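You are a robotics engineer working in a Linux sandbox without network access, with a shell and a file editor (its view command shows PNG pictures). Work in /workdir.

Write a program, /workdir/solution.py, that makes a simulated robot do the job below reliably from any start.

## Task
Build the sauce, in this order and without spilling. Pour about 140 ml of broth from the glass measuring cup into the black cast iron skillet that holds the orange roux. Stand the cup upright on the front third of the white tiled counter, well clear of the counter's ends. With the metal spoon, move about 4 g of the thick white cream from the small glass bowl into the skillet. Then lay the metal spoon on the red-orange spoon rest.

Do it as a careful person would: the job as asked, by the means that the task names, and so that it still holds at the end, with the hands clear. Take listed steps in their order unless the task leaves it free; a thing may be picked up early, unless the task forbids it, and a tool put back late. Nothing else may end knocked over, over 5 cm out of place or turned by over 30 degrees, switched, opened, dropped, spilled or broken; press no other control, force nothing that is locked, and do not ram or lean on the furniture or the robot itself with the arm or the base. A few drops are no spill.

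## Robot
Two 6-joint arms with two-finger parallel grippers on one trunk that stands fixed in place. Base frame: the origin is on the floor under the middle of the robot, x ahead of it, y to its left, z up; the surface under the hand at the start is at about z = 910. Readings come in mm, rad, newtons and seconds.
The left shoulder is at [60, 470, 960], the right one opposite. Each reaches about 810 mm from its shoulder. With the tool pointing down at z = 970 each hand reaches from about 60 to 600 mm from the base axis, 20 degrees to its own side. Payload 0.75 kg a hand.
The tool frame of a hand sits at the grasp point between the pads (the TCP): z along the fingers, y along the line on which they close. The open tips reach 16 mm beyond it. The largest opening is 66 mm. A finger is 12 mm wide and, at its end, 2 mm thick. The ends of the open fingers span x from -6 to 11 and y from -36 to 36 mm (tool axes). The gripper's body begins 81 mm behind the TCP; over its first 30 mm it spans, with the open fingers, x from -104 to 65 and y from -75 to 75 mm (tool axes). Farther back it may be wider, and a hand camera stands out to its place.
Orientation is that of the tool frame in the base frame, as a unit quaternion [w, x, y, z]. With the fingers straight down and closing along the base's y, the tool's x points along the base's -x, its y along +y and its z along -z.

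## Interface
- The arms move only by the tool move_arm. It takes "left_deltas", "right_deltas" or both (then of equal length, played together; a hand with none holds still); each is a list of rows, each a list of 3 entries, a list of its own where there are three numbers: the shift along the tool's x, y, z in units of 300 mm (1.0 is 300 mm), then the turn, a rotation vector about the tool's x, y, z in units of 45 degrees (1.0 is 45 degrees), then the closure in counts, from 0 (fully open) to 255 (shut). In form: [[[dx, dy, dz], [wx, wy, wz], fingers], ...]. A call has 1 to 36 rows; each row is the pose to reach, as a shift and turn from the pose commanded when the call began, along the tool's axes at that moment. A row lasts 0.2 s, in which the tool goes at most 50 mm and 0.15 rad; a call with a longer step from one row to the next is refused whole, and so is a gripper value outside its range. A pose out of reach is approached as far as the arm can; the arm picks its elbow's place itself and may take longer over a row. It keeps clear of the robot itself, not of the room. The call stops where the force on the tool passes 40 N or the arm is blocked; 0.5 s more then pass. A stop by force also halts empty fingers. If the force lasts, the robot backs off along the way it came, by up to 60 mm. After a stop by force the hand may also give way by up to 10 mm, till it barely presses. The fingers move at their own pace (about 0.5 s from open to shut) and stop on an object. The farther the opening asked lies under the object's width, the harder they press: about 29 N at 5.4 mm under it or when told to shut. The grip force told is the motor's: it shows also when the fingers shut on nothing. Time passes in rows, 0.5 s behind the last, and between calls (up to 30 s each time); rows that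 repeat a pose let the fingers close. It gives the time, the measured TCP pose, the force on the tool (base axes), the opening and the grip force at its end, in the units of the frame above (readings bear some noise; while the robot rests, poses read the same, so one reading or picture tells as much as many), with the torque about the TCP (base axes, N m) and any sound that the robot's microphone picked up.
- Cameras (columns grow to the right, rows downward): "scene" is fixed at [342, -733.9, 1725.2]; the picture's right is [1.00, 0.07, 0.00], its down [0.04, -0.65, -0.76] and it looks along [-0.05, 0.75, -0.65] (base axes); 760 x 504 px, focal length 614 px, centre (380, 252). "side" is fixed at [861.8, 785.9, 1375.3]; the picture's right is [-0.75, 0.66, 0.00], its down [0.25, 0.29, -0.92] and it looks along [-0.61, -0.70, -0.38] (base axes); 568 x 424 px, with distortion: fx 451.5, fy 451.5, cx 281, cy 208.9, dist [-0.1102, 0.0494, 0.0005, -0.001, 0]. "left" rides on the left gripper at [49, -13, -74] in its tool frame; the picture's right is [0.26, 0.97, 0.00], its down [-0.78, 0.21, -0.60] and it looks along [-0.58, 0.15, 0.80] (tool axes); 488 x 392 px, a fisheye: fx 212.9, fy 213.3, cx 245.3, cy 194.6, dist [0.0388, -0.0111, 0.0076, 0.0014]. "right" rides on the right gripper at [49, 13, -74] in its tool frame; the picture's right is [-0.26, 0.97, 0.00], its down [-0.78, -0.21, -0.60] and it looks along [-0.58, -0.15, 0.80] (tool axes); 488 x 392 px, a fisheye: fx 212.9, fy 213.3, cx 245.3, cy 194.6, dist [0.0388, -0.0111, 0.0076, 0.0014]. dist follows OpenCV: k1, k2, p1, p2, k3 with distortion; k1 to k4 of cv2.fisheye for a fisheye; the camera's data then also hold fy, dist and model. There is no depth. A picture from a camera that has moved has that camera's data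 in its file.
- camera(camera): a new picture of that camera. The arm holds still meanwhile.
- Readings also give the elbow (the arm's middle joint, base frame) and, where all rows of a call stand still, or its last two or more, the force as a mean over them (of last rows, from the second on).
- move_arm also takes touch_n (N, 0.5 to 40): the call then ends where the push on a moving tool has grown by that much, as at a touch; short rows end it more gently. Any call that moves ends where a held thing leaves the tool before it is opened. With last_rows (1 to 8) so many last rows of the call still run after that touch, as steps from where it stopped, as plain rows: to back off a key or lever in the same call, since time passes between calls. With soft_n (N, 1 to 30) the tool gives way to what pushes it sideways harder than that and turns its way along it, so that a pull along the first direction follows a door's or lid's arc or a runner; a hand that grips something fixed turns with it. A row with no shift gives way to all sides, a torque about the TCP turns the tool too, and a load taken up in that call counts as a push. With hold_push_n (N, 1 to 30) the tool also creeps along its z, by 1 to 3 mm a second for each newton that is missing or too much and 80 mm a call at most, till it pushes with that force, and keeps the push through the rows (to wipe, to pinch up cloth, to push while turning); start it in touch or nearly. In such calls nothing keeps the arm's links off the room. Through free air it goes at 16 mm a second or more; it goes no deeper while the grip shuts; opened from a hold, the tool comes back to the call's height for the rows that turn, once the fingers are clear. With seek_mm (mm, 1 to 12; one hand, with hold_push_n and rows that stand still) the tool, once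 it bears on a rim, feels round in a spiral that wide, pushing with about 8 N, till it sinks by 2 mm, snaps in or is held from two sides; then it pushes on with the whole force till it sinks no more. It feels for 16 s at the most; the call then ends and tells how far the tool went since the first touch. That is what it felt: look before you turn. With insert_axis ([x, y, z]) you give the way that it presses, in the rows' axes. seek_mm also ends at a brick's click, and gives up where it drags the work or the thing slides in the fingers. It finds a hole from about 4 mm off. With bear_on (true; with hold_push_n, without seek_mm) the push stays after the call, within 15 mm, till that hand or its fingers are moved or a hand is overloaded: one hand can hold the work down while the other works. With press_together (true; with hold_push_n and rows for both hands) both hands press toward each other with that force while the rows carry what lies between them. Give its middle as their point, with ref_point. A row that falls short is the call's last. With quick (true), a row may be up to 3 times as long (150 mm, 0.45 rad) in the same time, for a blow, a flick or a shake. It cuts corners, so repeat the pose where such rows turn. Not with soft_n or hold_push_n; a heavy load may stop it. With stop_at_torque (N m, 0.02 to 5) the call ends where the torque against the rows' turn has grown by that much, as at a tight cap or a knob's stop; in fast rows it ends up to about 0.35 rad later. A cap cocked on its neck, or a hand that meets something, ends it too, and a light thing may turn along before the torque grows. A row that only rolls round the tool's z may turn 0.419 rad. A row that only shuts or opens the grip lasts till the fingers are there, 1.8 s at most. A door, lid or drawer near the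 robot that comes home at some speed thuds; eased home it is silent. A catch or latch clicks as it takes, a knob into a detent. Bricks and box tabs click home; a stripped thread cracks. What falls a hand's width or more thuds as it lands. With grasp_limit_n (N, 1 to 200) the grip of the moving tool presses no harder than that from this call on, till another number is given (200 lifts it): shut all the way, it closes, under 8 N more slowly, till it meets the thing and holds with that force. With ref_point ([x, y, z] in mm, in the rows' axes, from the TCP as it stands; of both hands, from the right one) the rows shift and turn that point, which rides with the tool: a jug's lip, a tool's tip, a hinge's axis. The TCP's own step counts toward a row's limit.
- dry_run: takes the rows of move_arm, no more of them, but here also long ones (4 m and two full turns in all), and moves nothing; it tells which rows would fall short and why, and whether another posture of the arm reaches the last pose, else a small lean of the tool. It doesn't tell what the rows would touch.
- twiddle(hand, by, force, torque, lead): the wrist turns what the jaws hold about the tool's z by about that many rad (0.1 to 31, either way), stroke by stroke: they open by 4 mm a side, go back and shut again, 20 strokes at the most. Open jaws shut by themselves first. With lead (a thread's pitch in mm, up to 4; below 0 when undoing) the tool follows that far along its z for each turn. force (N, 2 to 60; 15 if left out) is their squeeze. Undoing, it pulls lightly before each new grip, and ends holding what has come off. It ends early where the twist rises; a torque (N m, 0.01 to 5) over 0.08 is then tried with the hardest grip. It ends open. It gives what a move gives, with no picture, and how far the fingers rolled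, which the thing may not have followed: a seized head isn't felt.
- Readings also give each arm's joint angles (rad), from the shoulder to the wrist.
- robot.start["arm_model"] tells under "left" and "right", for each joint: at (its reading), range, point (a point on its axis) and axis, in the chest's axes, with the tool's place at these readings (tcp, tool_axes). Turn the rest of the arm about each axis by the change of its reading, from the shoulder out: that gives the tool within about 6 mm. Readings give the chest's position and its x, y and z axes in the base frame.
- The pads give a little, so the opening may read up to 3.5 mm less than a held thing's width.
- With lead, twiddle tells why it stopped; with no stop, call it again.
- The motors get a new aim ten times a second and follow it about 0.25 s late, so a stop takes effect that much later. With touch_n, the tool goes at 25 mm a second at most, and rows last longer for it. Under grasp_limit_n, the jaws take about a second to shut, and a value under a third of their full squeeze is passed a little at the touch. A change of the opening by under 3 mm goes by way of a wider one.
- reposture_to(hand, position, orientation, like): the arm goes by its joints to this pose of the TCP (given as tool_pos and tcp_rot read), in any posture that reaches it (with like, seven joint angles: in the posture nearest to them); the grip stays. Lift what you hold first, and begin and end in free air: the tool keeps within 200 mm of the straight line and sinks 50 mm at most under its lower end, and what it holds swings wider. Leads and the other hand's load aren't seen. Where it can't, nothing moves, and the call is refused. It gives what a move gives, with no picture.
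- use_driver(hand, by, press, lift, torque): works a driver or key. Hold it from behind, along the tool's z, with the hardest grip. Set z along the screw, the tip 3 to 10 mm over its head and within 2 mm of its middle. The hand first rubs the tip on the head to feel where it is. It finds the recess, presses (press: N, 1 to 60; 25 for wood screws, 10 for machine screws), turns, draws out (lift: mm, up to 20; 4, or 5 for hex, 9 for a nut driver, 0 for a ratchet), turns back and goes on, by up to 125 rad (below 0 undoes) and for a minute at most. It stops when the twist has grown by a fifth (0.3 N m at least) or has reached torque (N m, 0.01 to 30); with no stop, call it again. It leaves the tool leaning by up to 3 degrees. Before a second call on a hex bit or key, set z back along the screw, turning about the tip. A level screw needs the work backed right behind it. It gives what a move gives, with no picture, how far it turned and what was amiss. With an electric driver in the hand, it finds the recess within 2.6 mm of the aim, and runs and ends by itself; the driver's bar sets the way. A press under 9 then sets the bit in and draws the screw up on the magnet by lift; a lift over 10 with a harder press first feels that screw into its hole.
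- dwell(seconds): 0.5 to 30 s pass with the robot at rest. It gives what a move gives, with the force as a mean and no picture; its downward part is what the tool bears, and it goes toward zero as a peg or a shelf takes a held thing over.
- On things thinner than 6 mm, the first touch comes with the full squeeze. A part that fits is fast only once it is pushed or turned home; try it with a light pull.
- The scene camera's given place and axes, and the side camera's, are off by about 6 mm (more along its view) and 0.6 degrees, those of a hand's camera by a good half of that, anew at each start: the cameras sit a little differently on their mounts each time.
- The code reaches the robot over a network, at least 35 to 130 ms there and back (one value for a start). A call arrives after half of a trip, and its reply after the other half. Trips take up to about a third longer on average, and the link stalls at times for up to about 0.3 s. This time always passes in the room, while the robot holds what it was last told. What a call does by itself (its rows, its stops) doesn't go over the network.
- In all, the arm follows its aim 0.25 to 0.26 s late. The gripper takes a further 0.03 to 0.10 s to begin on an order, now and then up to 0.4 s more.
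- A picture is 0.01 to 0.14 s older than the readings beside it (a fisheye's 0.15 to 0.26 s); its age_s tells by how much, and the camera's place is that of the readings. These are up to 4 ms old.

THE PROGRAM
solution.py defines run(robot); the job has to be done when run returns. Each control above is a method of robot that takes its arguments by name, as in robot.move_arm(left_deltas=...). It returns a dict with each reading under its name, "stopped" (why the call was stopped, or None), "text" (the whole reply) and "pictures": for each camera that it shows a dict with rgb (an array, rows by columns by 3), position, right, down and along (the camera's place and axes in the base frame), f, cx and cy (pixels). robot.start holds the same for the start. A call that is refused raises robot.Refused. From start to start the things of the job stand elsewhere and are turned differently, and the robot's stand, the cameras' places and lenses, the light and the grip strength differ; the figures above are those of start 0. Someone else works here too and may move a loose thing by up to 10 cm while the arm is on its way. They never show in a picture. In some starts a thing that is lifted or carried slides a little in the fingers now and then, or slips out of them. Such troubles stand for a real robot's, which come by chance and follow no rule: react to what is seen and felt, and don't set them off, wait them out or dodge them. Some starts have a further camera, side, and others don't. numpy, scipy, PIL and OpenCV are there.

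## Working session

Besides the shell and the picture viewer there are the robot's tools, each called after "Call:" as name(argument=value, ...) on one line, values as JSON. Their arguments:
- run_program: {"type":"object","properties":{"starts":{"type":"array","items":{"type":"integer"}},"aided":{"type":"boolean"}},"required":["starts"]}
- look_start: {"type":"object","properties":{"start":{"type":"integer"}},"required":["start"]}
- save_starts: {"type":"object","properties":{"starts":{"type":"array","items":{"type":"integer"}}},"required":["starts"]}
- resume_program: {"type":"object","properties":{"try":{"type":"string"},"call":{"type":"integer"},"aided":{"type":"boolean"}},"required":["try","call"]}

Start 0 reads:
time: 0.0
left_tool_pos: [273.5, 225.8, 1165.0]
left_tcp_rot: [-0.004, 0.0, 1.0, 0.003]
left_force: [0.7, -0.5, -0.1]
left_wrist_torque: [-0.02, -0.02, -0.02]
left_width: 66.0
left_gripper_force: 0.1
left_joint angles: [0.852, -0.049, 0.0, 1.272, 0.002, 1.929, 0.852]
left_elbow: [88.9, 435.9, 1262.8]
right_tool_pos: [300.5, -470.0, 1158.1]
right_tcp_rot: [-0.004, 0.002, 1.0, -0.001]
right_force: [-0.6, 0.3, 0.2]
right_wrist_torque: [0.04, 0.02, 0.02]
right_width: 66.0
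right_gripper_force: 0.1
right_joint angles: [0.002, -0.335, 0.0, 1.585, -0.002, 1.901, 0.003]
right_elbow: [16.9, -469.9, 1262.9]
chest position: [-0.0, 0.1, 960.0]
chest axes: [[1.0, 0.0, 0.0], [0.0, 1.0, 0.0], [0.0, 0.0, 1.0]]
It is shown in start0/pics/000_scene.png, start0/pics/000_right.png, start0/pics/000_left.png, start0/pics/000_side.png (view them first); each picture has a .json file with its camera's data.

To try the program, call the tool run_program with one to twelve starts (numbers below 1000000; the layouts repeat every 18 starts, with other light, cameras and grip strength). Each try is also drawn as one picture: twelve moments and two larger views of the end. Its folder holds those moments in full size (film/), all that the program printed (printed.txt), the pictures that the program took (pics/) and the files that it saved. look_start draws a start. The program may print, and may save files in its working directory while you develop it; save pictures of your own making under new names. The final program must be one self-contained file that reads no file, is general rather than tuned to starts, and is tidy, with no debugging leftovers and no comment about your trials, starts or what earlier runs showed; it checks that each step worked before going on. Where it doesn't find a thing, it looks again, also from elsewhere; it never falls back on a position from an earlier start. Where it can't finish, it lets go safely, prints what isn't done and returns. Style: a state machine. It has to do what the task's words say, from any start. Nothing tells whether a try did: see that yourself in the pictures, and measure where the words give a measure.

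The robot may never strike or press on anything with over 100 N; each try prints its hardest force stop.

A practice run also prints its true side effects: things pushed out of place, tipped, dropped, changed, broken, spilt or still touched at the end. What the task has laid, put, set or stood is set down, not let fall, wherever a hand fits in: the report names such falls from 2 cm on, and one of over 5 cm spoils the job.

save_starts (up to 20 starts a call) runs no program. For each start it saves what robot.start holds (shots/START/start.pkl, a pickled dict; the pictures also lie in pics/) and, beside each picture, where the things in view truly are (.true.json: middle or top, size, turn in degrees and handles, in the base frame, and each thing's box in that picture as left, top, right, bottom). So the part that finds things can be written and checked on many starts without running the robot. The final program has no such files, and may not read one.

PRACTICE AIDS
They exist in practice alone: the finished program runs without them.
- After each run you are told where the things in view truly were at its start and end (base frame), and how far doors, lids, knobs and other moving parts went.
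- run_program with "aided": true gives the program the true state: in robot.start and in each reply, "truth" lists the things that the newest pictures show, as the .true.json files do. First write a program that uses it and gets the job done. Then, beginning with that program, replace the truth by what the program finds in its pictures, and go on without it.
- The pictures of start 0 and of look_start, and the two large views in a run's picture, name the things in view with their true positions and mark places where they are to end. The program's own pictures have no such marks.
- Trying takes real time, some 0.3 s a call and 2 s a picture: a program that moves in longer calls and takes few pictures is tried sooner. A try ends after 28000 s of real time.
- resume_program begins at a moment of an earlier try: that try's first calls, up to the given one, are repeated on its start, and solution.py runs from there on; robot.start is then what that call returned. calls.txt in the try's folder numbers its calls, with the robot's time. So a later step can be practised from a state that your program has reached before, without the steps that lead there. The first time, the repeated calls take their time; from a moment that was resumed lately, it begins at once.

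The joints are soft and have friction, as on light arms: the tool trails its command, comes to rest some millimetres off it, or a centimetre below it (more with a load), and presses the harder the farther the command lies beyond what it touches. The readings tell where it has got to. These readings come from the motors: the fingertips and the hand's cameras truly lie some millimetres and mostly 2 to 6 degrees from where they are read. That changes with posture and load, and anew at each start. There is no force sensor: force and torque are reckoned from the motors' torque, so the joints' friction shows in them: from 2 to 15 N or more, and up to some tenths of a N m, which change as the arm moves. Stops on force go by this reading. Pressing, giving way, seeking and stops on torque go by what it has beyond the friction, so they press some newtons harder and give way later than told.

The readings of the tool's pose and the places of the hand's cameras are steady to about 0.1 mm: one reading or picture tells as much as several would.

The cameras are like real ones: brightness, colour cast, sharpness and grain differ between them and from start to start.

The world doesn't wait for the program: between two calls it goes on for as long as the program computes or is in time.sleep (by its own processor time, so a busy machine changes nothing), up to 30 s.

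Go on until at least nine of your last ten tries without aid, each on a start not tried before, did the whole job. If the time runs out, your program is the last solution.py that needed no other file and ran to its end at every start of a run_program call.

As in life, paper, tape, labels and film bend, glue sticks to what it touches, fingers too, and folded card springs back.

```bash
cd /workdir; ls -laR . | head -50; nproc; free -g; python3 -c "import cv2, numpy, scipy; print(cv2.__version__, numpy.__version__, scipy.__version__)"; python3 --version; cat start0/pics/*.json
```

```text
.:
total 16
drwxr-xr-x  4 agent agent 4096 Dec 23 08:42 .
drwxr-xr-x 22 root  root  4096 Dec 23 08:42 ..
drwxr-xr-x  2 agent agent 4096 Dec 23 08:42 pics
drwxr-xr-x  3 agent agent 4096 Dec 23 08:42 start0

./pics:
total 8
drwxr-xr-x 2 agent agent 4096 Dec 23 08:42 .
drwxr-xr-x 4 agent agent 4096 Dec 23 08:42 ..

./start0:
total 12
drwxr-xr-x 3 agent agent 4096 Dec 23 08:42 .
drwxr-xr-x 4 agent agent 4096 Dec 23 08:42 ..
drwxr-xr-x 2 agent agent 4096 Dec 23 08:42 pics

./start0/pics:
total 1532
drwxr-xr-x 2 agent agent   4096 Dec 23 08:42 .
drwxr-xr-x 3 agent agent   4096 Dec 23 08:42 ..
-rw-r--r-- 1 agent agent    272 Jan  1  1970 000_left.json
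-rw-r--r-- 1 agent agent 296131 Jan  1  1970 000_left.png
-rw-r--r-- 1 agent agent    274 Jan  1  1970 000_right.json
-rw-r--r-- 1 agent agent 259068 Jan  1  1970 000_right.png
-rw-r--r-- 1 agent agent    195 Jan  1  1970 000_scene.json
-rw-r--r-- 1 agent agent 621285 Jan  1  1970 000_scene.png
-rw-r--r-- 1 agent agent    274 Jan  1  1970 000_side.json
-rw-r--r-- 1 agent agent 360444 Jan  1  1970 000_side.png
2
               total        used        free      shared  buff/cache   available
Mem:               3           0           3           0           0           3
Swap:              0           0           0
4.12.0 2.3.5 1.16.1
Python 3.13.15
{"position": [225.5, 210.6, 1238.9], "right": [-0.2562, 0.9666, 0.0074], "down": [0.7794, 0.2021, 0.5929], "along": [0.5717, 0.1577, -0.8052], "f": 212.9, "cx": 245.3, "cy": 194.6, "fy": 213.3, "dist": [0.0388, -0.0111, 0.0076, 0.0014], "model": "fisheye", "age_s": 0.223}{"position": [251.5, -456.7, 1232.8], "right": [0.2588, 0.9659, -0.0042], "down": [0.7785, -0.206, 0.5929], "along": [0.5719, -0.1567, -0.8052], "f": 212.9, "cx": 245.3, "cy": 194.6, "fy": 213.3, "dist": [0.0388, -0.0111, 0.0076, 0.0014], "model": "fisheye", "age_s": 0.209}{"position": [342.0, -733.9, 1725.2], "right": [0.9977, 0.067, 0.0], "down": [0.0438, -0.6524, -0.7566], "along": [-0.0507, 0.7549, -0.6539], "f": 614.5, "cx": 380.0, "cy": 252.0, "age_s": 0.073}{"position": [861.8, 785.9, 1375.3], "right": [-0.7532, 0.6578, 0.0], "down": [0.2529, 0.2896, -0.9231], "along": [-0.6072, -0.6953, -0.3845], "f": 451.5, "cx": 281.0, "cy": 208.9, "fy": 451.5, "dist": [-0.1102, 0.0494, 0.0005, -0.001, 0], "model": "radial", "age_s": 0.063}
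```

View /workdir/start0/pics/000_scene.png

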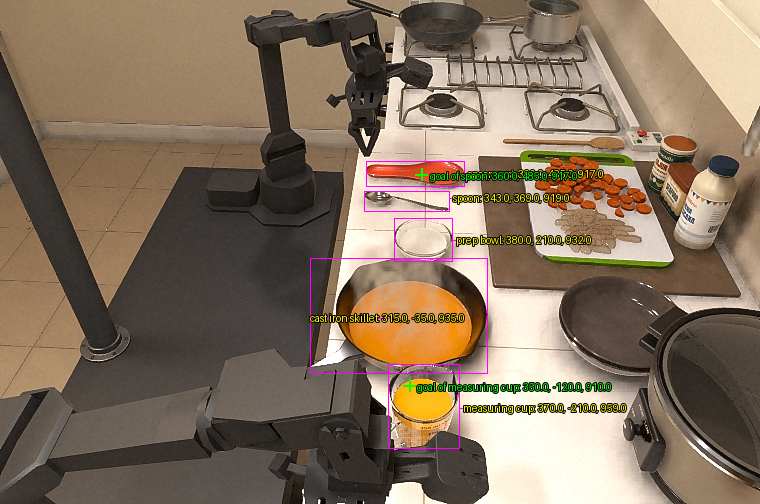

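View /workdir/start0/pics/000_right.png

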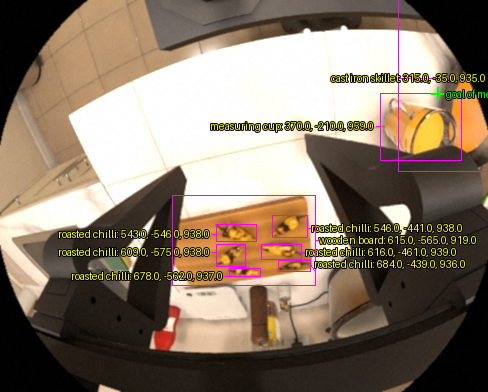

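View /workdir/start0/pics/000_left.png

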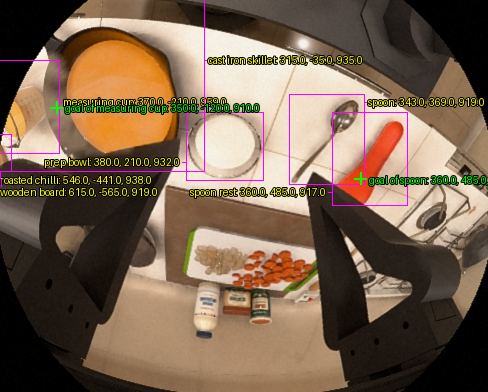

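View /workdir/start0/pics/000_side.png

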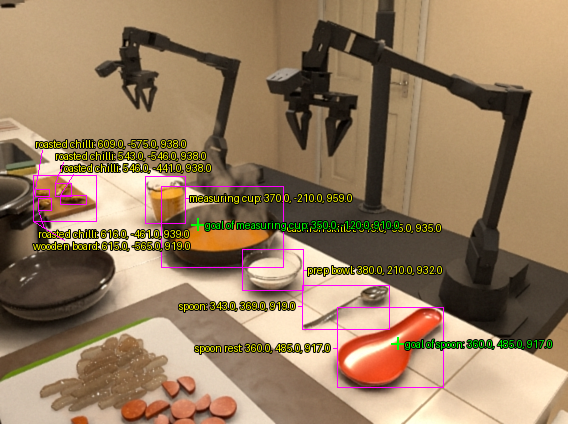

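Call:
save_starts(starts=[0,1,2,3,4,5,6,7,8,9,10,11,12,13,14,15,16,17])

```text
shots/0: start.pkl, pics/000_scene.true.json, pics/000_right.true.json, pics/000_left.true.json, pics/000_side.true.json
shots/1: start.pkl, pics/000_scene.true.json, pics/000_right.true.json, pics/000_left.true.json, pics/000_side.true.json
shots/2: start.pkl, pics/000_scene.true.json, pics/000_right.true.json, pics/000_left.true.json, pics/000_side.true.json
shots/3: start.pkl, pics/000_scene.true.json, pics/000_right.true.json, pics/000_left.true.json, pics/000_side.true.json
shots/4: start.pkl, pics/000_scene.true.json, pics/000_right.true.json, pics/000_left.true.json, pics/000_side.true.json
shots/5: start.pkl, pics/000_scene.true.json, pics/000_right.true.json, pics/000_left.true.json, pics/000_side.true.json
shots/6: start.pkl, pics/000_scene.true.json, pics/000_right.true.json, pics/000_left.true.json, pics/000_side.true.json
shots/7: start.pkl, pics/000_scene.true.json, pics/000_right.true.json, pics/000_left.true.json, pics/000_side.true.json
shots/8: start.pkl, pics/000_scene.true.json, pics/000_right.true.json, pics/000_left.true.json, pics/000_side.true.json
shots/9: start.pkl, pics/000_scene.true.json, pics/000_right.true.json, pics/000_left.true.json, pics/000_side.true.json
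shots/10: start.pkl, pics/000_scene.true.json, pics/000_right.true.json, pics/000_left.true.json, pics/000_side.true.json
shots/11: start.pkl, pics/000_scene.true.json, pics/000_right.true.json, pics/000_left.true.json, pics/000_side.true.json
shots/12: start.pkl, pics/000_scene.true.json, pics/000_right.true.json, pics/000_left.true.json, pics/000_side.true.json
shots/13: start.pkl, pics/000_scene.true.json, pics/000_right.true.json, pics/000_left.true.json, pics/000_side.true.json
shots/14: start.pkl, pics/000_scene.true.json, pics/000_right.true.json, pics/000_left.true.json, pics/000_side.true.json
shots/15: start.pkl, pics/000_scene.true.json, pics/000_right.true.json, pics/000_left.true.json, pics/000_side.true.json
shots/16: start.pkl, pics/000_scene.true.json, pics/000_right.true.json, pics/000_left.true.json, pics/000_side.true.json
shots/17: start.pkl, pics/000_scene.true.json, pics/000_right.true.json, pics/000_left.true.json, pics/000_side.true.json
```

```bash
cd /workdir; ls shots/0 shots/0/pics; python3 -c "
import pickle, numpy as np, pprint
s=pickle.load(open('shots/0/start.pkl','rb'))
for k,v in s.items():
    if k=='pictures':
        for c,p in v.items():
            print(c,{a:(b if a!='rgb' else b.shape) for a,b in p.items()})
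    else: print(k, repr(v))
"; for c in scene right left side; do echo $c; cat shots/0/pics/000_$c.true.json; echo; done
```

```text
shots/0:
pics
start.pkl

shots/0/pics:
000_left.json
000_left.png
000_left.true.json
000_right.json
000_right.png
000_right.true.json
000_scene.json
000_scene.png
000_scene.true.json
000_side.json
000_side.png
000_side.true.json
stopped None
text 'time: 0.0\nleft_tool_pos: [273.5, 225.8, 1165.0]\nleft_tcp_rot: [-0.004, 0.0, 1.0, 0.003]\nleft_force: [0.7, -0.5, -0.1]\nleft_wrist_torque: [-0.02, -0.02, -0.02]\nleft_width: 66.0\nleft_gripper_force: 0.1\nleft_joint angles: [0.852, -0.049, 0.0, 1.272, 0.002, 1.929, 0.852]\nleft_elbow: [88.9, 435.9, 1262.8]\nright_tool_pos: [300.5, -470.0, 1158.1]\nright_tcp_rot: [-0.004, 0.002, 1.0, -0.001]\nright_force: [-0.6, 0.3, 0.2]\nright_wrist_torque: [0.04, 0.02, 0.02]\nright_width: 66.0\nright_gripper_force: 0.1\nright_joint angles: [0.002, -0.335, 0.0, 1.585, -0.002, 1.901, 0.003]\nright_elbow: [16.9, -469.9, 1262.9]\nchest position: [-0.0, 0.1, 960.0]\nchest axes: [[1.0, 0.0, 0.0], [0.0, 1.0, 0.0], [0.0, 0.0, 1.0]]'
time 0.0
left_tool_pos [273.5, 225.8, 1165.0]
left_tcp_rot [-0.004, 0.0, 1.0, 0.003]
left_force [0.7, -0.5, -0.1]
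left_wrist_torque [-0.02, -0.02, -0.02]
left_width 66.0
left_gripper_force 0.1
left_joint angles [0.852, -0.049, 0.0, 1.272, 0.002, 1.929, 0.852]
left_elbow [88.9, 435.9, 1262.8]
right_tool_pos [300.5, -470.0, 1158.1]
right_tcp_rot [-0.004, 0.002, 1.0, -0.001]
right_force [-0.6, 0.3, 0.2]
right_wrist_torque [0.04, 0.02, 0.02]
right_width 66.0
right_gripper_force 0.1
right_joint angles [0.002, -0.335, 0.0, 1.585, -0.002, 1.901, 0.003]
right_elbow [16.9, -469.9, 1262.9]
chest position [-0.0, 0.1, 960.0]
chest axes [[1.0, 0.0, 0.0], [0.0, 1.0, 0.0], [0.0, 0.0, 1.0]]
scene {'position': array([ 342. , -733.9, 1725.2]), 'right': array([0.9977, 0.067 , 0.    ]), 'down': array([ 0.0438, -0.6524, -0.7566]), 'along': array([-0.0507,  0.7549, -0.6539]), 'f': 614.5, 'cx': 380.0, 'cy': 252.0, 'age_s': 0.073, 'rgb': (504, 760, 3)}
right {'position': array([ 251.5, -456.7, 1232.8]), 'right': array([ 0.2588,  0.9659, -0.0042]), 'down': array([ 0.7785, -0.206 ,  0.5929]), 'along': array([ 0.5719, -0.1567, -0.8052]), 'f': 212.9, 'cx': 245.3, 'cy': 194.6, 'fy': 213.3, 'dist': array([ 0.0388, -0.0111,  0.0076,  0.0014]), 'model': 'fisheye', 'age_s': 0.209, 'rgb': (392, 488, 3)}
left {'position': array([ 225.5,  210.6, 1238.9]), 'right': array([-0.2562,  0.9666,  0.0074]), 'down': array([0.7794, 0.2021, 0.5929]), 'along': array([ 0.5717,  0.1577, -0.8052]), 'f': 212.9, 'cx': 245.3, 'cy': 194.6, 'fy': 213.3, 'dist': array([ 0.0388, -0.0111,  0.0076,  0.0014]), 'model': 'fisheye', 'age_s': 0.223, 'rgb': (392, 488, 3)}
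side {'position': array([ 861.8,  785.9, 1375.3]), 'right': array([-0.7532,  0.6578,  0.    ]), 'down': array([ 0.2529,  0.2896, -0.9231]), 'along': array([-0.6072, -0.6953, -0.3845]), 'f': 451.5, 'cx': 281.0, 'cy': 208.9, 'fy': 451.5, 'dist': array([-0.1102,  0.0494,  0.0005, -0.001 ,  0.    ]), 'model': 'radial', 'age_s': 0.063, 'rgb': (424, 568, 3)}
arm_model {'left': {'at': [0.85207, -0.04974, 0.0, 1.27304, 0.00157, 1.92894, 0.85207], 'range': [[-3.05433, 3.05433], [-1.81514, 1.22173], [0.0, 0.0], [0.03491, 3.10669], [-3.05433, 3.05433], [-1.8326, 2.19911], [-3.05433, 3.05433]], 'point': [[60.0, 470.0, -48.0], [60.0, 470.0, 0.0], [60.0, 470.0, 0.0], [89.3, 436.5, 302.6], [213.2, 294.9, 370.7], [275.1, 224.2, 404.7], [274.2, 224.9, 300.0]], 'axis': [[0.0, 0.0, -1.0], [0.7526, 0.6584, 0.0], [0.0, 0.0, 0.0], [0.7526, 0.6584, 0.0], [-0.6191, 0.7077, -0.3405], [0.753, 0.658, -0.0014], [0.0081, -0.0071, 0.9999]], 'slides': [False, False, False, False, False, False, False], 'tcp': [273.5, 225.6, 205.0], 'tool_axes': [[-1.0, -0.0003, 0.0073], [-0.0002, 1.0, 0.0071], [-0.0073, 0.0071, -0.9999]]}, 'right': {'at': [0.00087, -0.3358, 0.0, 1.58406, -0.0014, 1.90066, 0.00279], 'range': [[-3.05433, 3.05433], [-1.81514, 1.22173], [0.0, 0.0], [0.03491, 3.10669], [-3.05433, 3.05433], [-1.8326, 2.19911], [-3.05433, 3.05433]], 'point': [[60.0, -470.0, -48.1], [60.0, -470.0, 0.0], [60.0, -470.0, 0.0], [17.4, -470.0, 302.9], [207.1, -469.9, 366.3], [301.9, -469.8, 398.0], [301.1, -469.9, 293.2]], 'axis': [[0.0, 0.0, 1.0], [-0.0009, 1.0, 0.0], [0.0, 0.0, 0.0], [-0.0009, 1.0, 0.0], [0.9484, 0.0009, 0.317], [-0.0005, 1.0, -0.0013], [-0.0074, -0.0013, -1.0]], 'slides': [False, False, False, False, False, False, False], 'tcp': [300.5, -470.0, 198.2], 'tool_axes': [[-1.0, 0.003, 0.0066], [0.003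, 1.0, -0.0013], [-0.0066, -0.0013, -1.0]]}}
scene
{"time_s": 0.0, "things": [{"name": "measuring cup", "centre": [370.0, -210.0, 959.0], "size": [128.0, 99.0, 97.0], "yaw": -135.0, "tilt": 0, "foot_top_z": [910.0, 1007.0], "handles": [[329.0, -251.0, 965.0]], "box": [388, 364, 459, 448]}, {"name": "cast iron skillet", "centre": [315.0, -35.0, 935.0], "size": [386.0, 254.0, 50.0], "yaw": -135.0, "tilt": 0, "foot_top_z": [910.0, 960.0], "handles": [[222.0, -128.0, 951.0]], "box": [310, 258, 487, 373]}, {"name": "front counter", "top": [350.0, -120.0, 910.0], "size": [1240.0, 230.0], "yaw": -90.0}, {"name": "spoon", "centre": [343.0, 369.0, 919.0], "size": [189.0, 39.0, 18.0], "yaw": 171.0, "tilt": 0, "foot_top_z": [910.0, 928.0], "handles": [[369.0, 365.0, 918.0]], "box": [364, 191, 449, 211]}, {"name": "prep bowl", "centre": [380.0, 210.0, 932.0], "size": [114.0, 111.0, 44.0], "yaw": -90.0, "tilt": 0, "foot_top_z": [910.0, 954.0], "box": [394, 218, 452, 261]}, {"name": "spoon rest", "centre": [360.0, 485.0, 917.0], "size": [98.0, 230.0, 14.0], "yaw": -90.0, "tilt": 0, "foot_top_z": [910.0, 924.0], "box": [366, 161, 464, 186]}, {"name": "roasted chilli", "centre": [546.0, -441.0, 938.0], "size": [86.0, 32.0, 20.0], "yaw": -52.0, "tilt": 6, "foot_top_z": [925.0, 950.0]}, {"name": "roasted chilli", "centre": [543.0, -546.0, 938.0], "size": [91.0, 34.0, 22.0], "yaw": 50.0, "tilt": 6, "foot_top_z": [925.0, 952.0]}, {"name": "roasted chilli", "centre": [616.0, -461.0, 939.0], "size": [92.0, 35.0, 22.0], "yaw": -110.0, "tilt": 6, "foot_top_z": [925.0, 952.0]}, {"name": "roasted chilli", "centre": [609.0, -575.0, 938.0], "size": [88.0, 33.0, 21.0], "yaw": 125.0, "tilt": 6, "foot_top_z": [925.0, 951.0]}, {"name": "wooden board", "centre": [615.0, -565.0, 919.0], "size": [340.0, 230.0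, 18.0], "yaw": -89.0, "tilt": 0, "foot_top_z": [910.0, 928.0]}, {"name": "roasted chilli", "centre": [684.0, -439.0, 936.0], "size": [77.0, 28.0, 17.0], "yaw": -78.0, "tilt": 6, "foot_top_z": [926.0, 947.0]}, {"name": "roasted chilli", "centre": [678.0, -562.0, 937.0], "size": [78.0, 28.0, 18.0], "yaw": 68.0, "tilt": 6, "foot_top_z": [926.0, 948.0]}]}
right
{"time_s": 0.0, "things": [{"name": "measuring cup", "centre": [370.0, -210.0, 959.0], "size": [128.0, 99.0, 97.0], "yaw": -135.0, "tilt": 0, "foot_top_z": [910.0, 1007.0], "handles": [[329.0, -251.0, 965.0]], "box": [380, 93, 461, 160]}, {"name": "cast iron skillet", "centre": [315.0, -35.0, 935.0], "size": [386.0, 254.0, 50.0], "yaw": -135.0, "tilt": 0, "foot_top_z": [910.0, 960.0], "handles": [[222.0, -128.0, 951.0]], "box": [398, -15, 499, 171]}, {"name": "front counter", "top": [350.0, -120.0, 910.0], "size": [1240.0, 230.0], "yaw": -90.0}, {"name": "spoon", "centre": [343.0, 369.0, 919.0], "size": [189.0, 39.0, 18.0], "yaw": 171.0, "tilt": 0, "foot_top_z": [910.0, 928.0], "handles": [[369.0, 365.0, 918.0]]}, {"name": "prep bowl", "centre": [380.0, 210.0, 932.0], "size": [114.0, 111.0, 44.0], "yaw": -90.0, "tilt": 0, "foot_top_z": [910.0, 954.0]}, {"name": "spoon rest", "centre": [360.0, 485.0, 917.0], "size": [98.0, 230.0, 14.0], "yaw": -90.0, "tilt": 0, "foot_top_z": [910.0, 924.0]}, {"name": "roasted chilli", "centre": [546.0, -441.0, 938.0], "size": [86.0, 32.0, 20.0], "yaw": -52.0, "tilt": 6, "foot_top_z": [925.0, 950.0], "box": [272, 215, 307, 237]}, {"name": "roasted chilli", "centre": [543.0, -546.0, 938.0], "size": [91.0, 34.0, 22.0], "yaw": 50.0, "tilt": 6, "foot_top_z": [925.0, 952.0], "box": [216, 224, 256, 241]}, {"name": "roasted chilli", "centre": [616.0, -461.0, 939.0], "size": [92.0, 35.0, 22.0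], "yaw": -110.0, "tilt": 6, "foot_top_z": [925.0, 952.0], "box": [261, 244, 301, 259]}, {"name": "roasted chilli", "centre": [609.0, -575.0, 938.0], "size": [88.0, 33.0, 21.0], "yaw": 125.0, "tilt": 6, "foot_top_z": [925.0, 951.0], "box": [216, 244, 245, 266]}, {"name": "wooden board", "centre": [615.0, -565.0, 919.0], "size": [340.0, 230.0, 18.0], "yaw": -89.0, "tilt": 0, "foot_top_z": [910.0, 928.0], "box": [172, 195, 315, 285]}, {"name": "roasted chilli", "centre": [684.0, -439.0, 936.0], "size": [77.0, 28.0, 17.0], "yaw": -78.0, "tilt": 6, "foot_top_z": [926.0, 947.0], "box": [278, 260, 310, 271]}, {"name": "roasted chilli", "centre": [678.0, -562.0, 937.0], "size": [78.0, 28.0, 18.0], "yaw": 68.0, "tilt": 6, "foot_top_z": [926.0, 948.0], "box": [229, 268, 260, 276]}]}
left
{"time_s": 0.0, "things": [{"name": "measuring cup", "centre": [370.0, -210.0, 959.0], "size": [128.0, 99.0, 97.0], "yaw": -135.0, "tilt": 0, "foot_top_z": [910.0, 1007.0], "handles": [[329.0, -251.0, 965.0]], "box": [-7, 60, 59, 153]}, {"name": "cast iron skillet", "centre": [315.0, -35.0, 935.0], "size": [386.0, 254.0, 50.0], "yaw": -135.0, "tilt": 0, "foot_top_z": [910.0, 960.0], "handles": [[222.0, -128.0, 951.0]], "box": [-8, -47, 204, 171]}, {"name": "front counter", "top": [350.0, -120.0, 910.0], "size": [1240.0, 230.0], "yaw": -90.0}, {"name": "spoon", "centre": [343.0, 369.0, 919.0], "size": [189.0, 39.0, 18.0], "yaw": 171.0, "tilt": 0, "foot_top_z": [910.0, 928.0], "handles": [[369.0, 365.0, 918.0]], "box": [289, 94, 364, 184]}, {"name": "prep bowl", "centre": [380.0, 210.0, 932.0], "size": [114.0, 111.0, 44.0], "yaw": -90.0, "tilt": 0, "foot_top_z": [910.0, 954.0], "box": [186, 112, 263, 180]}, {"name": "spoon rest", "centre": [360.0, 485.0, 917.0], "size": [98.0, 230.0, 14.0], "yaw":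 -90.0, "tilt": 0, "foot_top_z": [910.0, 924.0], "box": [332, 112, 407, 205]}, {"name": "roasted chilli", "centre": [546.0, -441.0, 938.0], "size": [86.0, 32.0, 20.0], "yaw": -52.0, "tilt": 6, "foot_top_z": [925.0, 950.0], "box": [-7, 152, -3, 163]}, {"name": "roasted chilli", "centre": [543.0, -546.0, 938.0], "size": [91.0, 34.0, 22.0], "yaw": 50.0, "tilt": 6, "foot_top_z": [925.0, 952.0]}, {"name": "roasted chilli", "centre": [616.0, -461.0, 939.0], "size": [92.0, 35.0, 22.0], "yaw": -110.0, "tilt": 6, "foot_top_z": [925.0, 952.0]}, {"name": "roasted chilli", "centre": [609.0, -575.0, 938.0], "size": [88.0, 33.0, 21.0], "yaw": 125.0, "tilt": 6, "foot_top_z": [925.0, 951.0]}, {"name": "wooden board", "centre": [615.0, -565.0, 919.0], "size": [340.0, 230.0, 18.0], "yaw": -89.0, "tilt": 0, "foot_top_z": [910.0, 928.0], "box": [-8, 134, 11, 171]}, {"name": "roasted chilli", "centre": [684.0, -439.0, 936.0], "size": [77.0, 28.0, 17.0], "yaw": -78.0, "tilt": 6, "foot_top_z": [926.0, 947.0]}, {"name": "roasted chilli", "centre": [678.0, -562.0, 937.0], "size": [78.0, 28.0, 18.0], "yaw": 68.0, "tilt": 6, "foot_top_z": [926.0, 948.0]}]}
side
{"time_s": 0.0, "things": [{"name": "measuring cup", "centre": [370.0, -210.0, 959.0], "size": [128.0, 99.0, 97.0], "yaw": -135.0, "tilt": 0, "foot_top_z": [910.0, 1007.0], "handles": [[329.0, -251.0, 965.0]], "box": [145, 176, 185, 223]}, {"name": "cast iron skillet", "centre": [315.0, -35.0, 935.0], "size": [386.0, 254.0, 50.0], "yaw": -135.0, "tilt": 0, "foot_top_z": [910.0, 960.0], "handles": [[222.0, -128.0, 951.0]], "box": [161, 186, 283, 267]}, {"name": "front counter", "top": [350.0, -120.0, 910.0], "size": [1240.0, 230.0], "yaw": -90.0}, {"name": "spoon", "centre": [343.0, 369.0, 919.0], "size": [189.0, 39.0, 18.0], "yaw": 171.0, "tilt":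 0, "foot_top_z": [910.0, 928.0], "handles": [[369.0, 365.0, 918.0]], "box": [302, 285, 389, 329]}, {"name": "prep bowl", "centre": [380.0, 210.0, 932.0], "size": [114.0, 111.0, 44.0], "yaw": -90.0, "tilt": 0, "foot_top_z": [910.0, 954.0], "box": [242, 249, 303, 290]}, {"name": "spoon rest", "centre": [360.0, 485.0, 917.0], "size": [98.0, 230.0, 14.0], "yaw": -90.0, "tilt": 0, "foot_top_z": [910.0, 924.0], "box": [337, 307, 443, 387]}, {"name": "roasted chilli", "centre": [546.0, -441.0, 938.0], "size": [86.0, 32.0, 20.0], "yaw": -52.0, "tilt": 6, "foot_top_z": [925.0, 950.0], "box": [60, 195, 86, 204]}, {"name": "roasted chilli", "centre": [543.0, -546.0, 938.0], "size": [91.0, 34.0, 22.0], "yaw": 50.0, "tilt": 6, "foot_top_z": [925.0, 952.0], "box": [55, 183, 71, 196]}, {"name": "roasted chilli", "centre": [616.0, -461.0, 939.0], "size": [92.0, 35.0, 22.0], "yaw": -110.0, "tilt": 6, "foot_top_z": [925.0, 952.0], "box": [38, 198, 51, 210]}, {"name": "roasted chilli", "centre": [609.0, -575.0, 938.0], "size": [88.0, 33.0, 21.0], "yaw": 125.0, "tilt": 6, "foot_top_z": [925.0, 951.0], "box": [35, 189, 49, 196]}, {"name": "wooden board", "centre": [615.0, -565.0, 919.0], "size": [340.0, 230.0, 18.0], "yaw": -89.0, "tilt": 0, "foot_top_z": [910.0, 928.0], "box": [33, 175, 96, 221]}, {"name": "roasted chilli", "centre": [684.0, -439.0, 936.0], "size": [77.0, 28.0, 17.0], "yaw": -78.0, "tilt": 6, "foot_top_z": [926.0, 947.0]}, {"name": "roasted chilli", "centre": [678.0, -562.0, 937.0], "size": [78.0, 28.0, 18.0], "yaw": 68.0, "tilt": 6, "foot_top_z": [926.0, 948.0]}]}
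```

```bash
cd /workdir; mkdir -p dev; cat > dev/list.py <<'E'
import json,pickle,numpy as np,glob,sys
for s in sorted(int(x.split('/')[1]) for x in glob.glob('shots/*')):
    st=pickle.load(open(f'shots/{s}/start.pkl','rb'))
    t=json.load(open(f'shots/{s}/pics/000_scene.true.json'))['things']
    print(s, 'L',st['left_tool_pos'],'R',st['right_tool_pos'],'chest',st['chest position'], list(st['pictures']), 'scene',st['pictures']['scene']['position'],st['pictures']['scene']['f'])
    for th in t:
        if th['name'] in('roasted chilli','wooden board'):continue
        print('    ',th['name'],th.get('centre',th.get('top')),th['size'],th['yaw'],th.get('handles',''))
E
python3 dev/list.py
python3 -c "
from PIL import Image
for k in range(3):
    W=Image.new('RGB',(760*2,504*3))
    for i in range(6):
        W.paste(Image.open(f'shots/{k*6+i}/pics/000_scene.png'),((i%2)*760,(i//2)*504))
    W.save(f'dev/scenes{k}.png')
"
```

```text
0 L [273.5, 225.8, 1165.0] R [300.5, -470.0, 1158.1] chest [-0.0, 0.1, 960.0] ['scene', 'right', 'left', 'side'] scene [ 342.  -733.9 1725.2] 614.5
     measuring cup [370.0, -210.0, 959.0] [128.0, 99.0, 97.0] -135.0 [[329.0, -251.0, 965.0]]
     cast iron skillet [315.0, -35.0, 935.0] [386.0, 254.0, 50.0] -135.0 [[222.0, -128.0, 951.0]]
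     front counter [350.0, -120.0, 910.0] [1240.0, 230.0] -90.0 
     spoon [343.0, 369.0, 919.0] [189.0, 39.0, 18.0] 171.0 [[369.0, 365.0, 918.0]]
     prep bowl [380.0, 210.0, 932.0] [114.0, 111.0, 44.0] -90.0 
     spoon rest [360.0, 485.0, 917.0] [98.0, 230.0, 14.0] -90.0 
1 L [289.9, 301.7, 1165.8] R [300.3, -470.2, 1158.8] chest [-0.1, 0.1, 960.1] ['scene', 'right', 'left', 'side'] scene [-118.5  727.9 1692.1] 545.8
     measuring cup [370.0, -210.0, 959.0] [128.0, 99.0, 97.0] -135.0 [[329.0, -251.0, 965.0]]
     cast iron skillet [315.0, -35.0, 935.0] [386.0, 254.0, 50.0] -135.0 [[222.0, -128.0, 951.0]]
     front counter [350.0, -120.0, 910.0] [1240.0, 230.0] -90.0 
     spoon [368.0, 381.0, 919.0] [189.0, 39.0, 18.0] -3.0 [[342.0, 382.0, 918.0]]
     prep bowl [380.0, 210.0, 932.0] [114.0, 111.0, 44.0] -90.0 
     spoon rest [373.0, 498.0, 917.0] [98.0, 230.0, 14.0] 90.0 
     sausage half slice [656.0, 362.0, 935.0] [17.0, 32.0, 8.0] -178.0 Traceback (most recent call last):
  File "/workdir/dev/list.py", line 8, in <module>
    print('    ',th['name'],th.get('centre',th.get('top')),th['size'],th['yaw'],th.get('handles',''))
                                                           ~~^^^^^^^^
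KeyError: 'size'
```

```bash
cd /workdir; cat > dev/list.py <<'E'
import json,pickle,numpy as np,glob,sys
for s in sorted(int(x.split('/')[1]) for x in glob.glob('shots/*')):
    st=pickle.load(open(f'shots/{s}/start.pkl','rb'))
    t=json.load(open(f'shots/{s}/pics/000_scene.true.json'))['things']
    print(s, 'L',st['left_tool_pos'],'R',st['right_tool_pos'],'chest',st['chest position'], list(st['pictures']), 'scene',st['pictures']['scene']['position'],st['pictures']['scene']['f'], st['pictures'].get('side',{}).get('position'))
    for th in t:
        if th['name'] not in('measuring cup','cast iron skillet','front counter','spoon','prep bowl','spoon rest'):continue
        print('    ',th['name'],th.get('centre',th.get('top')),th.get('size'),th.get('yaw'),th.get('handles',''))
E
python3 dev/list.py; python3 -c "
import json,glob
print(set(th['name'] for f in glob.glob('shots/*/pics/*.true.json') for th in json.load(open(f))['things']))"
```

```text
0 L [273.5, 225.8, 1165.0] R [300.5, -470.0, 1158.1] chest [-0.0, 0.1, 960.0] ['scene', 'right', 'left', 'side'] scene [ 342.  -733.9 1725.2] 614.5 [ 861.8  785.9 1375.3]
     measuring cup [370.0, -210.0, 959.0] [128.0, 99.0, 97.0] -135.0 [[329.0, -251.0, 965.0]]
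     cast iron skillet [315.0, -35.0, 935.0] [386.0, 254.0, 50.0] -135.0 [[222.0, -128.0, 951.0]]
     front counter [350.0, -120.0, 910.0] [1240.0, 230.0] -90.0 
     spoon [343.0, 369.0, 919.0] [189.0, 39.0, 18.0] 171.0 [[369.0, 365.0, 918.0]]
     prep bowl [380.0, 210.0, 932.0] [114.0, 111.0, 44.0] -90.0 
     spoon rest [360.0, 485.0, 917.0] [98.0, 230.0, 14.0] -90.0 
1 L [289.9, 301.7, 1165.8] R [300.3, -470.2, 1158.8] chest [-0.1, 0.1, 960.1] ['scene', 'right', 'left', 'side'] scene [-118.5  727.9 1692.1] 545.8 [ 316.9 1638.4 1793.1]
     measuring cup [370.0, -210.0, 959.0] [128.0, 99.0, 97.0] -135.0 [[329.0, -251.0, 965.0]]
     cast iron skillet [315.0, -35.0, 935.0] [386.0, 254.0, 50.0] -135.0 [[222.0, -128.0, 951.0]]
     front counter [350.0, -120.0, 910.0] [1240.0, 230.0] -90.0 
     spoon [368.0, 381.0, 919.0] [189.0, 39.0, 18.0] -3.0 [[342.0, 382.0, 918.0]]
     prep bowl [380.0, 210.0, 932.0] [114.0, 111.0, 44.0] -90.0 
     spoon rest [373.0, 498.0, 917.0] [98.0, 230.0, 14.0] 90.0 
2 L [298.7, 293.0, 1165.6] R [300.7, -470.1, 1158.4] chest [0.0, 0.1, 960.0] ['scene', 'right', 'left', 'side'] scene [ 365.8 -655.8 1824.8] 632.1 [-832.2  667.4 1586.3]
     measuring cup [370.0, -160.0, 959.0] [128.0, 99.0, 97.0] -135.0 [[329.0, -201.0, 965.0]]
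     cast iron skillet [315.0, 15.0, 935.0] [386.0, 254.0, 50.0] -135.0 [[222.0, -78.0, 951.0]]
     front counter [350.0, -70.0, 910.0] [1240.0, 230.0] -90.0 
     spoon [340.0, 390.0, 919.0] [189.0, 39.0, 18.0] -90.0 [[340.0, 416.0, 918.0]]
     prep bowl [380.0, 260.0, 932.0] [114.0, 111.0, 44.0] -90.0 
     spoon rest [423.0, 471.0, 917.0] [98.0, 230.0, 14.0] -1.0 
3 L [254.8, 139.5, 1165.1] R [300.4, -469.8, 1158.6] chest [0.2, 0.0, 960.1] ['scene', 'right', 'left', 'side'] scene [ 317.4  844.7 1580.7] 498.8 [ 695.  -835.8 1411.9]
     measuring cup [420.0, -260.0, 959.0] [128.0, 99.0, 97.0] -135.0 [[379.0, -301.0, 965.0]]
     cast iron skillet [365.0, -85.0, 935.0] [386.0, 254.0, 50.0] -135.0 [[272.0, -178.0, 951.0]]
     front counter [400.0, -170.0, 910.0] [1240.0, 230.0] -90.0 
     spoon [447.0, 331.0, 919.0] [189.0, 39.0, 18.0] -166.0 [[473.0, 338.0, 918.0]]
     prep bowl [430.0, 160.0, 932.0] [114.0, 111.0, 44.0] -90.0 
     spoon rest [410.0, 435.0, 917.0] [98.0, 230.0, 14.0] -90.0 
4 L [307.8, 284.5, 1165.9] R [300.5, -470.8, 1157.9] chest [-0.0, -0.0, 960.2] ['scene', 'right', 'left', 'side'] scene [ 418.5 -767.3 1677.2] 674.4 [ 504.2 1049.3 1398.4]
     measuring cup [370.0, -210.0, 959.0] [128.0, 99.0, 97.0] -135.0 [[329.0, -251.0, 965.0]]
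     cast iron skillet [315.0, -35.0, 935.0] [386.0, 254.0, 50.0] -135.0 [[222.0, -128.0, 951.0]]
     front counter [350.0, -120.0, 910.0] [1240.0, 230.0] -90.0 
     spoon [297.0, 334.0, 919.0] [189.0, 39.0, 18.0] 4.0 [[271.0, 332.0, 918.0]]
     prep bowl [380.0, 210.0, 932.0] [114.0, 111.0, 44.0] -90.0 
     spoon rest [385.0, 520.0, 917.0] [98.0, 230.0, 14.0] 137.0 
5 L [263.0, 122.1, 1164.8] R [263.7, -121.5, 1164.9] chest [0.0, 0.0, 959.9] ['scene', 'right', 'left', 'side'] scene [ 209.8  817.7 1572.1] 505.2 [ 749.8 -773.1 1241.1]
     measuring cup [370.0, -310.0, 959.0] [128.0, 99.0, 97.0] -135.0 [[329.0, -351.0, 965.0]]
     cast iron skillet [315.0, -135.0, 935.0] [386.0, 254.0, 50.0] -135.0 [[222.0, -228.0, 951.0]]
     front counter [350.0, -220.0, 910.0] [1240.0, 230.0] -90.0 
     spoon [346.0, 224.0, 919.0] [189.0, 39.0, 18.0] 4.0 [[320.0, 222.0, 918.0]]
     prep bowl [380.0, 110.0, 932.0] [114.0, 111.0, 44.0] -90.0 
     spoon rest [308.0, 370.0, 917.0] [98.0, 230.0, 14.0] 82.0 
6 L [293.1, 200.2, 1165.2] R [300.5, -470.4, 1158.1] chest [-0.2, 0.2, 959.9] ['scene', 'right', 'left', 'side'] scene [ 513.1 -594.9 1825.4] 514.1 [ 841.5  756.8 1351.6]
     measuring cup [370.0, -260.0, 959.0] [128.0, 99.0, 97.0] -135.0 [[329.0, -301.0, 965.0]]
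     cast iron skillet [315.0, -85.0, 935.0] [386.0, 254.0, 50.0] -135.0 [[222.0, -178.0, 951.0]]
     front counter [350.0, -170.0, 910.0] [1240.0, 230.0] -90.0 
     spoon [395.0, 320.0, 919.0] [189.0, 39.0, 18.0] -15.0 [[369.0, 327.0, 918.0]]
     prep bowl [380.0, 160.0, 932.0] [114.0, 111.0, 44.0] -90.0 
     spoon rest [360.0, 435.0, 917.0] [98.0, 230.0, 14.0] -90.0 
7 L [312.1, 322.3, 1165.4] R [300.7, -469.7, 1158.4] chest [0.1, 0.1, 960.1] ['scene', 'right', 'left', 'side'] scene [ 276.4 -561.4 1898.3] 646.3 [ 756.3  852.4 1385.4]
     measuring cup [370.0, -210.0, 959.0] [128.0, 99.0, 97.0] -135.0 [[329.0, -251.0, 965.0]]
     cast iron skillet [315.0, -35.0, 935.0] [386.0, 254.0, 50.0] -135.0 [[222.0, -128.0, 951.0]]
     front counter [350.0, -120.0, 910.0] [1240.0, 230.0] -90.0 
     spoon [365.0, 367.0, 919.0] [189.0, 39.0, 18.0] 167.0 [[391.0, 361.0, 918.0]]
     prep bowl [380.0, 210.0, 932.0] [114.0, 111.0, 44.0] -90.0 
     spoon rest [360.0, 485.0, 917.0] [98.0, 230.0, 14.0] -90.0 
8 L [342.7, 399.0, 1165.5] R [300.6, -470.1, 1158.5] chest [0.1, -0.1, 960.0] ['scene', 'right', 'left', 'side'] scene [ 660.6 -977.4 1903. ] 692.4 [ 167.  1324.2 1486.9]
     measuring cup [370.0, -210.0, 959.0] [128.0, 99.0, 97.0] -135.0 [[329.0, -251.0, 965.0]]
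     cast iron skillet [315.0, -35.0, 935.0] [386.0, 254.0, 50.0] -135.0 [[222.0, -128.0, 951.0]]
     front counter [350.0, -120.0, 910.0] [1240.0, 230.0] -90.0 
     spoon [255.0, 311.0, 919.0] [189.0, 39.0, 18.0] 84.0 [[252.0, 285.0, 918.0]]
     prep bowl [399.0, 310.0, 932.0] [114.0, 111.0, 44.0] -18.0 
     spoon rest [342.0, 500.0, 917.0] [98.0, 230.0, 14.0] -89.0 
9 L [293.4, 299.5, 1165.5] R [300.7, -469.9, 1158.5] chest [-0.0, -0.1, 960.2] ['scene', 'right', 'left', 'side'] scene [ 527.8 -637.6 1816.2] 581.9 [ 483.5 1077.4 1422.1]
     measuring cup [370.0, -160.0, 959.0] [128.0, 99.0, 97.0] -135.0 [[329.0, -201.0, 965.0]]
     cast iron skillet [315.0, 15.0, 935.0] [386.0, 254.0, 50.0] -135.0 [[222.0, -78.0, 951.0]]
     front counter [350.0, -70.0, 910.0] [1240.0, 230.0] -90.0 
     spoon [319.0, 386.0, 919.0] [189.0, 39.0, 18.0] -162.0 [[344.0, 394.0, 918.0]]
     prep bowl [380.0, 260.0, 932.0] [114.0, 111.0, 44.0] -90.0 
     spoon rest [370.0, 557.0, 917.0] [98.0, 230.0, 14.0] 128.0 
10 L [257.3, 135.3, 1164.4] R [300.5, -470.0, 1157.9] chest [-0.0, 0.1, 960.1] ['scene', 'right', 'left', 'side'] scene [ 390.8  769.3 1687.1] 484.5 [  901.7 -1162.7  1332. ]
     measuring cup [420.0, -260.0, 959.0] [128.0, 99.0, 97.0] -135.0 [[379.0, -301.0, 965.0]]
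     cast iron skillet [365.0, -85.0, 935.0] [386.0, 254.0, 50.0] -135.0 [[272.0, -178.0, 951.0]]
     front counter [400.0, -170.0, 910.0] [1240.0, 230.0] -90.0 
     spoon [370.0, 313.0, 919.0] [189.0, 39.0, 18.0] 169.0 [[396.0, 308.0, 918.0]]
     prep bowl [430.0, 160.0, 932.0] [114.0, 111.0, 44.0] -90.0 
     spoon rest [398.0, 423.0, 917.0] [98.0, 230.0, 14.0] 87.0 
11 L [277.1, 314.3, 1165.8] R [300.5, -470.1, 1158.0] chest [-0.0, -0.0, 960.0] ['scene', 'right', 'left', 'side'] scene [ 275.6 -632.3 1846.1] 613.5 [ 641.2  935.3 1456.1]
     measuring cup [370.0, -160.0, 959.0] [128.0, 99.0, 97.0] -135.0 [[329.0, -201.0, 965.0]]
     cast iron skillet [315.0, 15.0, 935.0] [386.0, 254.0, 50.0] -135.0 [[222.0, -78.0, 951.0]]
     front counter [350.0, -70.0, 910.0] [1240.0, 230.0] -90.0 
     spoon [404.0, 408.0, 919.0] [189.0, 39.0, 18.0] 155.0 [[428.0, 397.0, 918.0]]
     prep bowl [380.0, 260.0, 932.0] [114.0, 111.0, 44.0] -90.0 
     spoon rest [360.0, 535.0, 917.0] [98.0, 230.0, 14.0] -90.0 
12 L [318.2, 386.9, 1166.2] R [300.4, -470.4, 1158.5] chest [-0.1, 0.1, 959.8] ['scene', 'right', 'left', 'side'] scene [ 522.6 1181.1 1848.7] 692.4 [ 656.2 -839.6 1436. ]
     measuring cup [420.0, -160.0, 959.0] [128.0, 99.0, 97.0] -135.0 [[379.0, -201.0, 965.0]]
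     cast iron skillet [365.0, 15.0, 935.0] [386.0, 254.0, 50.0] -135.0 [[272.0, -78.0, 951.0]]
     front counter [400.0, -70.0, 910.0] [1240.0, 230.0] -90.0 
     spoon [386.0, 420.0, 919.0] [189.0, 39.0, 18.0] 165.0 [[411.0, 413.0, 918.0]]
     prep bowl [430.0, 260.0, 932.0] [114.0, 111.0, 44.0] -90.0 
     spoon rest [410.0, 535.0, 917.0] [98.0, 230.0, 14.0] -90.0 
13 L [284.6, 211.8, 1165.0] R [300.4, -470.0, 1158.3] chest [-0.2, 0.1, 960.0] ['scene', 'right', 'left', 'side'] scene [ 537.4 -846.8 2091.5] 692.4 [ 466.9  962.1 1403.5]
     measuring cup [420.0, -210.0, 959.0] [128.0, 99.0, 97.0] -135.0 [[379.0, -251.0, 965.0]]
     cast iron skillet [365.0, -35.0, 935.0] [386.0, 254.0, 50.0] -135.0 [[272.0, -128.0, 951.0]]
     front counter [400.0, -120.0, 910.0] [1240.0, 230.0] -90.0 
     spoon [425.0, 351.0, 919.0] [189.0, 39.0, 18.0] 147.0 [[447.0, 337.0, 918.0]]
     prep bowl [430.0, 210.0, 932.0] [114.0, 111.0, 44.0] -90.0 
     spoon rest [410.0, 485.0, 917.0] [98.0, 230.0, 14.0] -90.0 
14 L [288.4, 206.2, 1165.2] R [300.2, -470.0, 1158.7] chest [-0.2, 0.1, 960.0] ['scene', 'right', 'left', 'side'] scene [ 628.   777.7 2171.1] 677.9 [ 804.9 -808.1 1324.2]
     measuring cup [420.0, -210.0, 959.0] [128.0, 99.0, 97.0] -135.0 [[379.0, -251.0, 965.0]]
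     cast iron skillet [365.0, -35.0, 935.0] [386.0, 254.0, 50.0] -135.0 [[272.0, -128.0, 951.0]]
     front counter [400.0, -120.0, 910.0] [1240.0, 230.0] -90.0 
     spoon [443.0, 355.0, 919.0] [189.0, 39.0, 18.0] -23.0 [[419.0, 365.0, 918.0]]
     prep bowl [430.0, 210.0, 932.0] [114.0, 111.0, 44.0] -90.0 
     spoon rest [410.0, 485.0, 917.0] [98.0, 230.0, 14.0] -90.0 
15 L [305.1, 287.3, 1165.1] R [300.2, -470.1, 1158.2] chest [-0.1, -0.1, 960.1] ['scene', 'right', 'left', 'side'] scene [-226.8  999.1 1853.9] 692.4 [ 375.7  943.8 1438.9]
     measuring cup [370.0, -210.0, 959.0] [128.0, 99.0, 97.0] -135.0 [[329.0, -251.0, 965.0]]
     cast iron skillet [315.0, -35.0, 935.0] [386.0, 254.0, 50.0] -135.0 [[222.0, -128.0, 951.0]]
     front counter [350.0, -120.0, 910.0] [1240.0, 230.0] -90.0 
     spoon [375.0, 319.0, 919.0] [189.0, 39.0, 18.0] 6.0 [[349.0, 316.0, 918.0]]
     prep bowl [380.0, 210.0, 932.0] [114.0, 111.0, 44.0] -90.0 
     spoon rest [378.0, 474.0, 917.0] [98.0, 230.0, 14.0] 90.0 
16 L [267.7, 113.1, 1164.2] R [254.0, -140.0, 1164.8] chest [-0.1, 0.0, 960.0] ['scene', 'right', 'left', 'side'] scene [ 450.   731.9 1620. ] 529.8 [  557.7 -1187.3  1587.9]
     measuring cup [420.0, -360.0, 959.0] [128.0, 99.0, 97.0] -135.0 [[379.0, -401.0, 965.0]]
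     cast iron skillet [365.0, -185.0, 935.0] [386.0, 254.0, 50.0] -135.0 [[272.0, -278.0, 951.0]]
     front counter [400.0, -270.0, 910.0] [1240.0, 230.0] -90.0 
     spoon [364.0, 165.0, 919.0] [189.0, 39.0, 18.0] -7.0 [[338.0, 168.0, 918.0]]
     prep bowl [430.0, 60.0, 932.0] [114.0, 111.0, 44.0] -90.0 
     spoon rest [410.0, 335.0, 917.0] [98.0, 230.0, 14.0] -90.0 
17 L [304.1, 183.3, 1164.4] R [277.8, -84.8, 1164.2] chest [-0.0, -0.1, 959.9] ['scene', 'right', 'left', 'side'] scene [ 654.5  659.2 2152.1] 692.4 [ 718.4  772.4 1430.3]
     measuring cup [370.0, -310.0, 959.0] [128.0, 99.0, 97.0] -135.0 [[329.0, -351.0, 965.0]]
     cast iron skillet [315.0, -135.0, 935.0] [386.0, 254.0, 50.0] -135.0 [[222.0, -228.0, 951.0]]
     front counter [350.0, -220.0, 910.0] [1240.0, 230.0] -90.0 
     spoon [314.0, 255.0, 919.0] [189.0, 39.0, 18.0] -176.0 [[340.0, 257.0, 918.0]]
     prep bowl [380.0, 110.0, 932.0] [114.0, 111.0, 44.0] -90.0 
     spoon rest [315.0, 360.0, 917.0] [98.0, 230.0, 14.0] -99.0 
{'top drawer', 'shrimp piece', 'spoon', 'spoon rest', 'cast iron skillet', 'wooden board', 'measuring cup', 'roasted chilli', 'front counter', 'prep bowl', 'sausage half slice', 'sausage slice'}
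```

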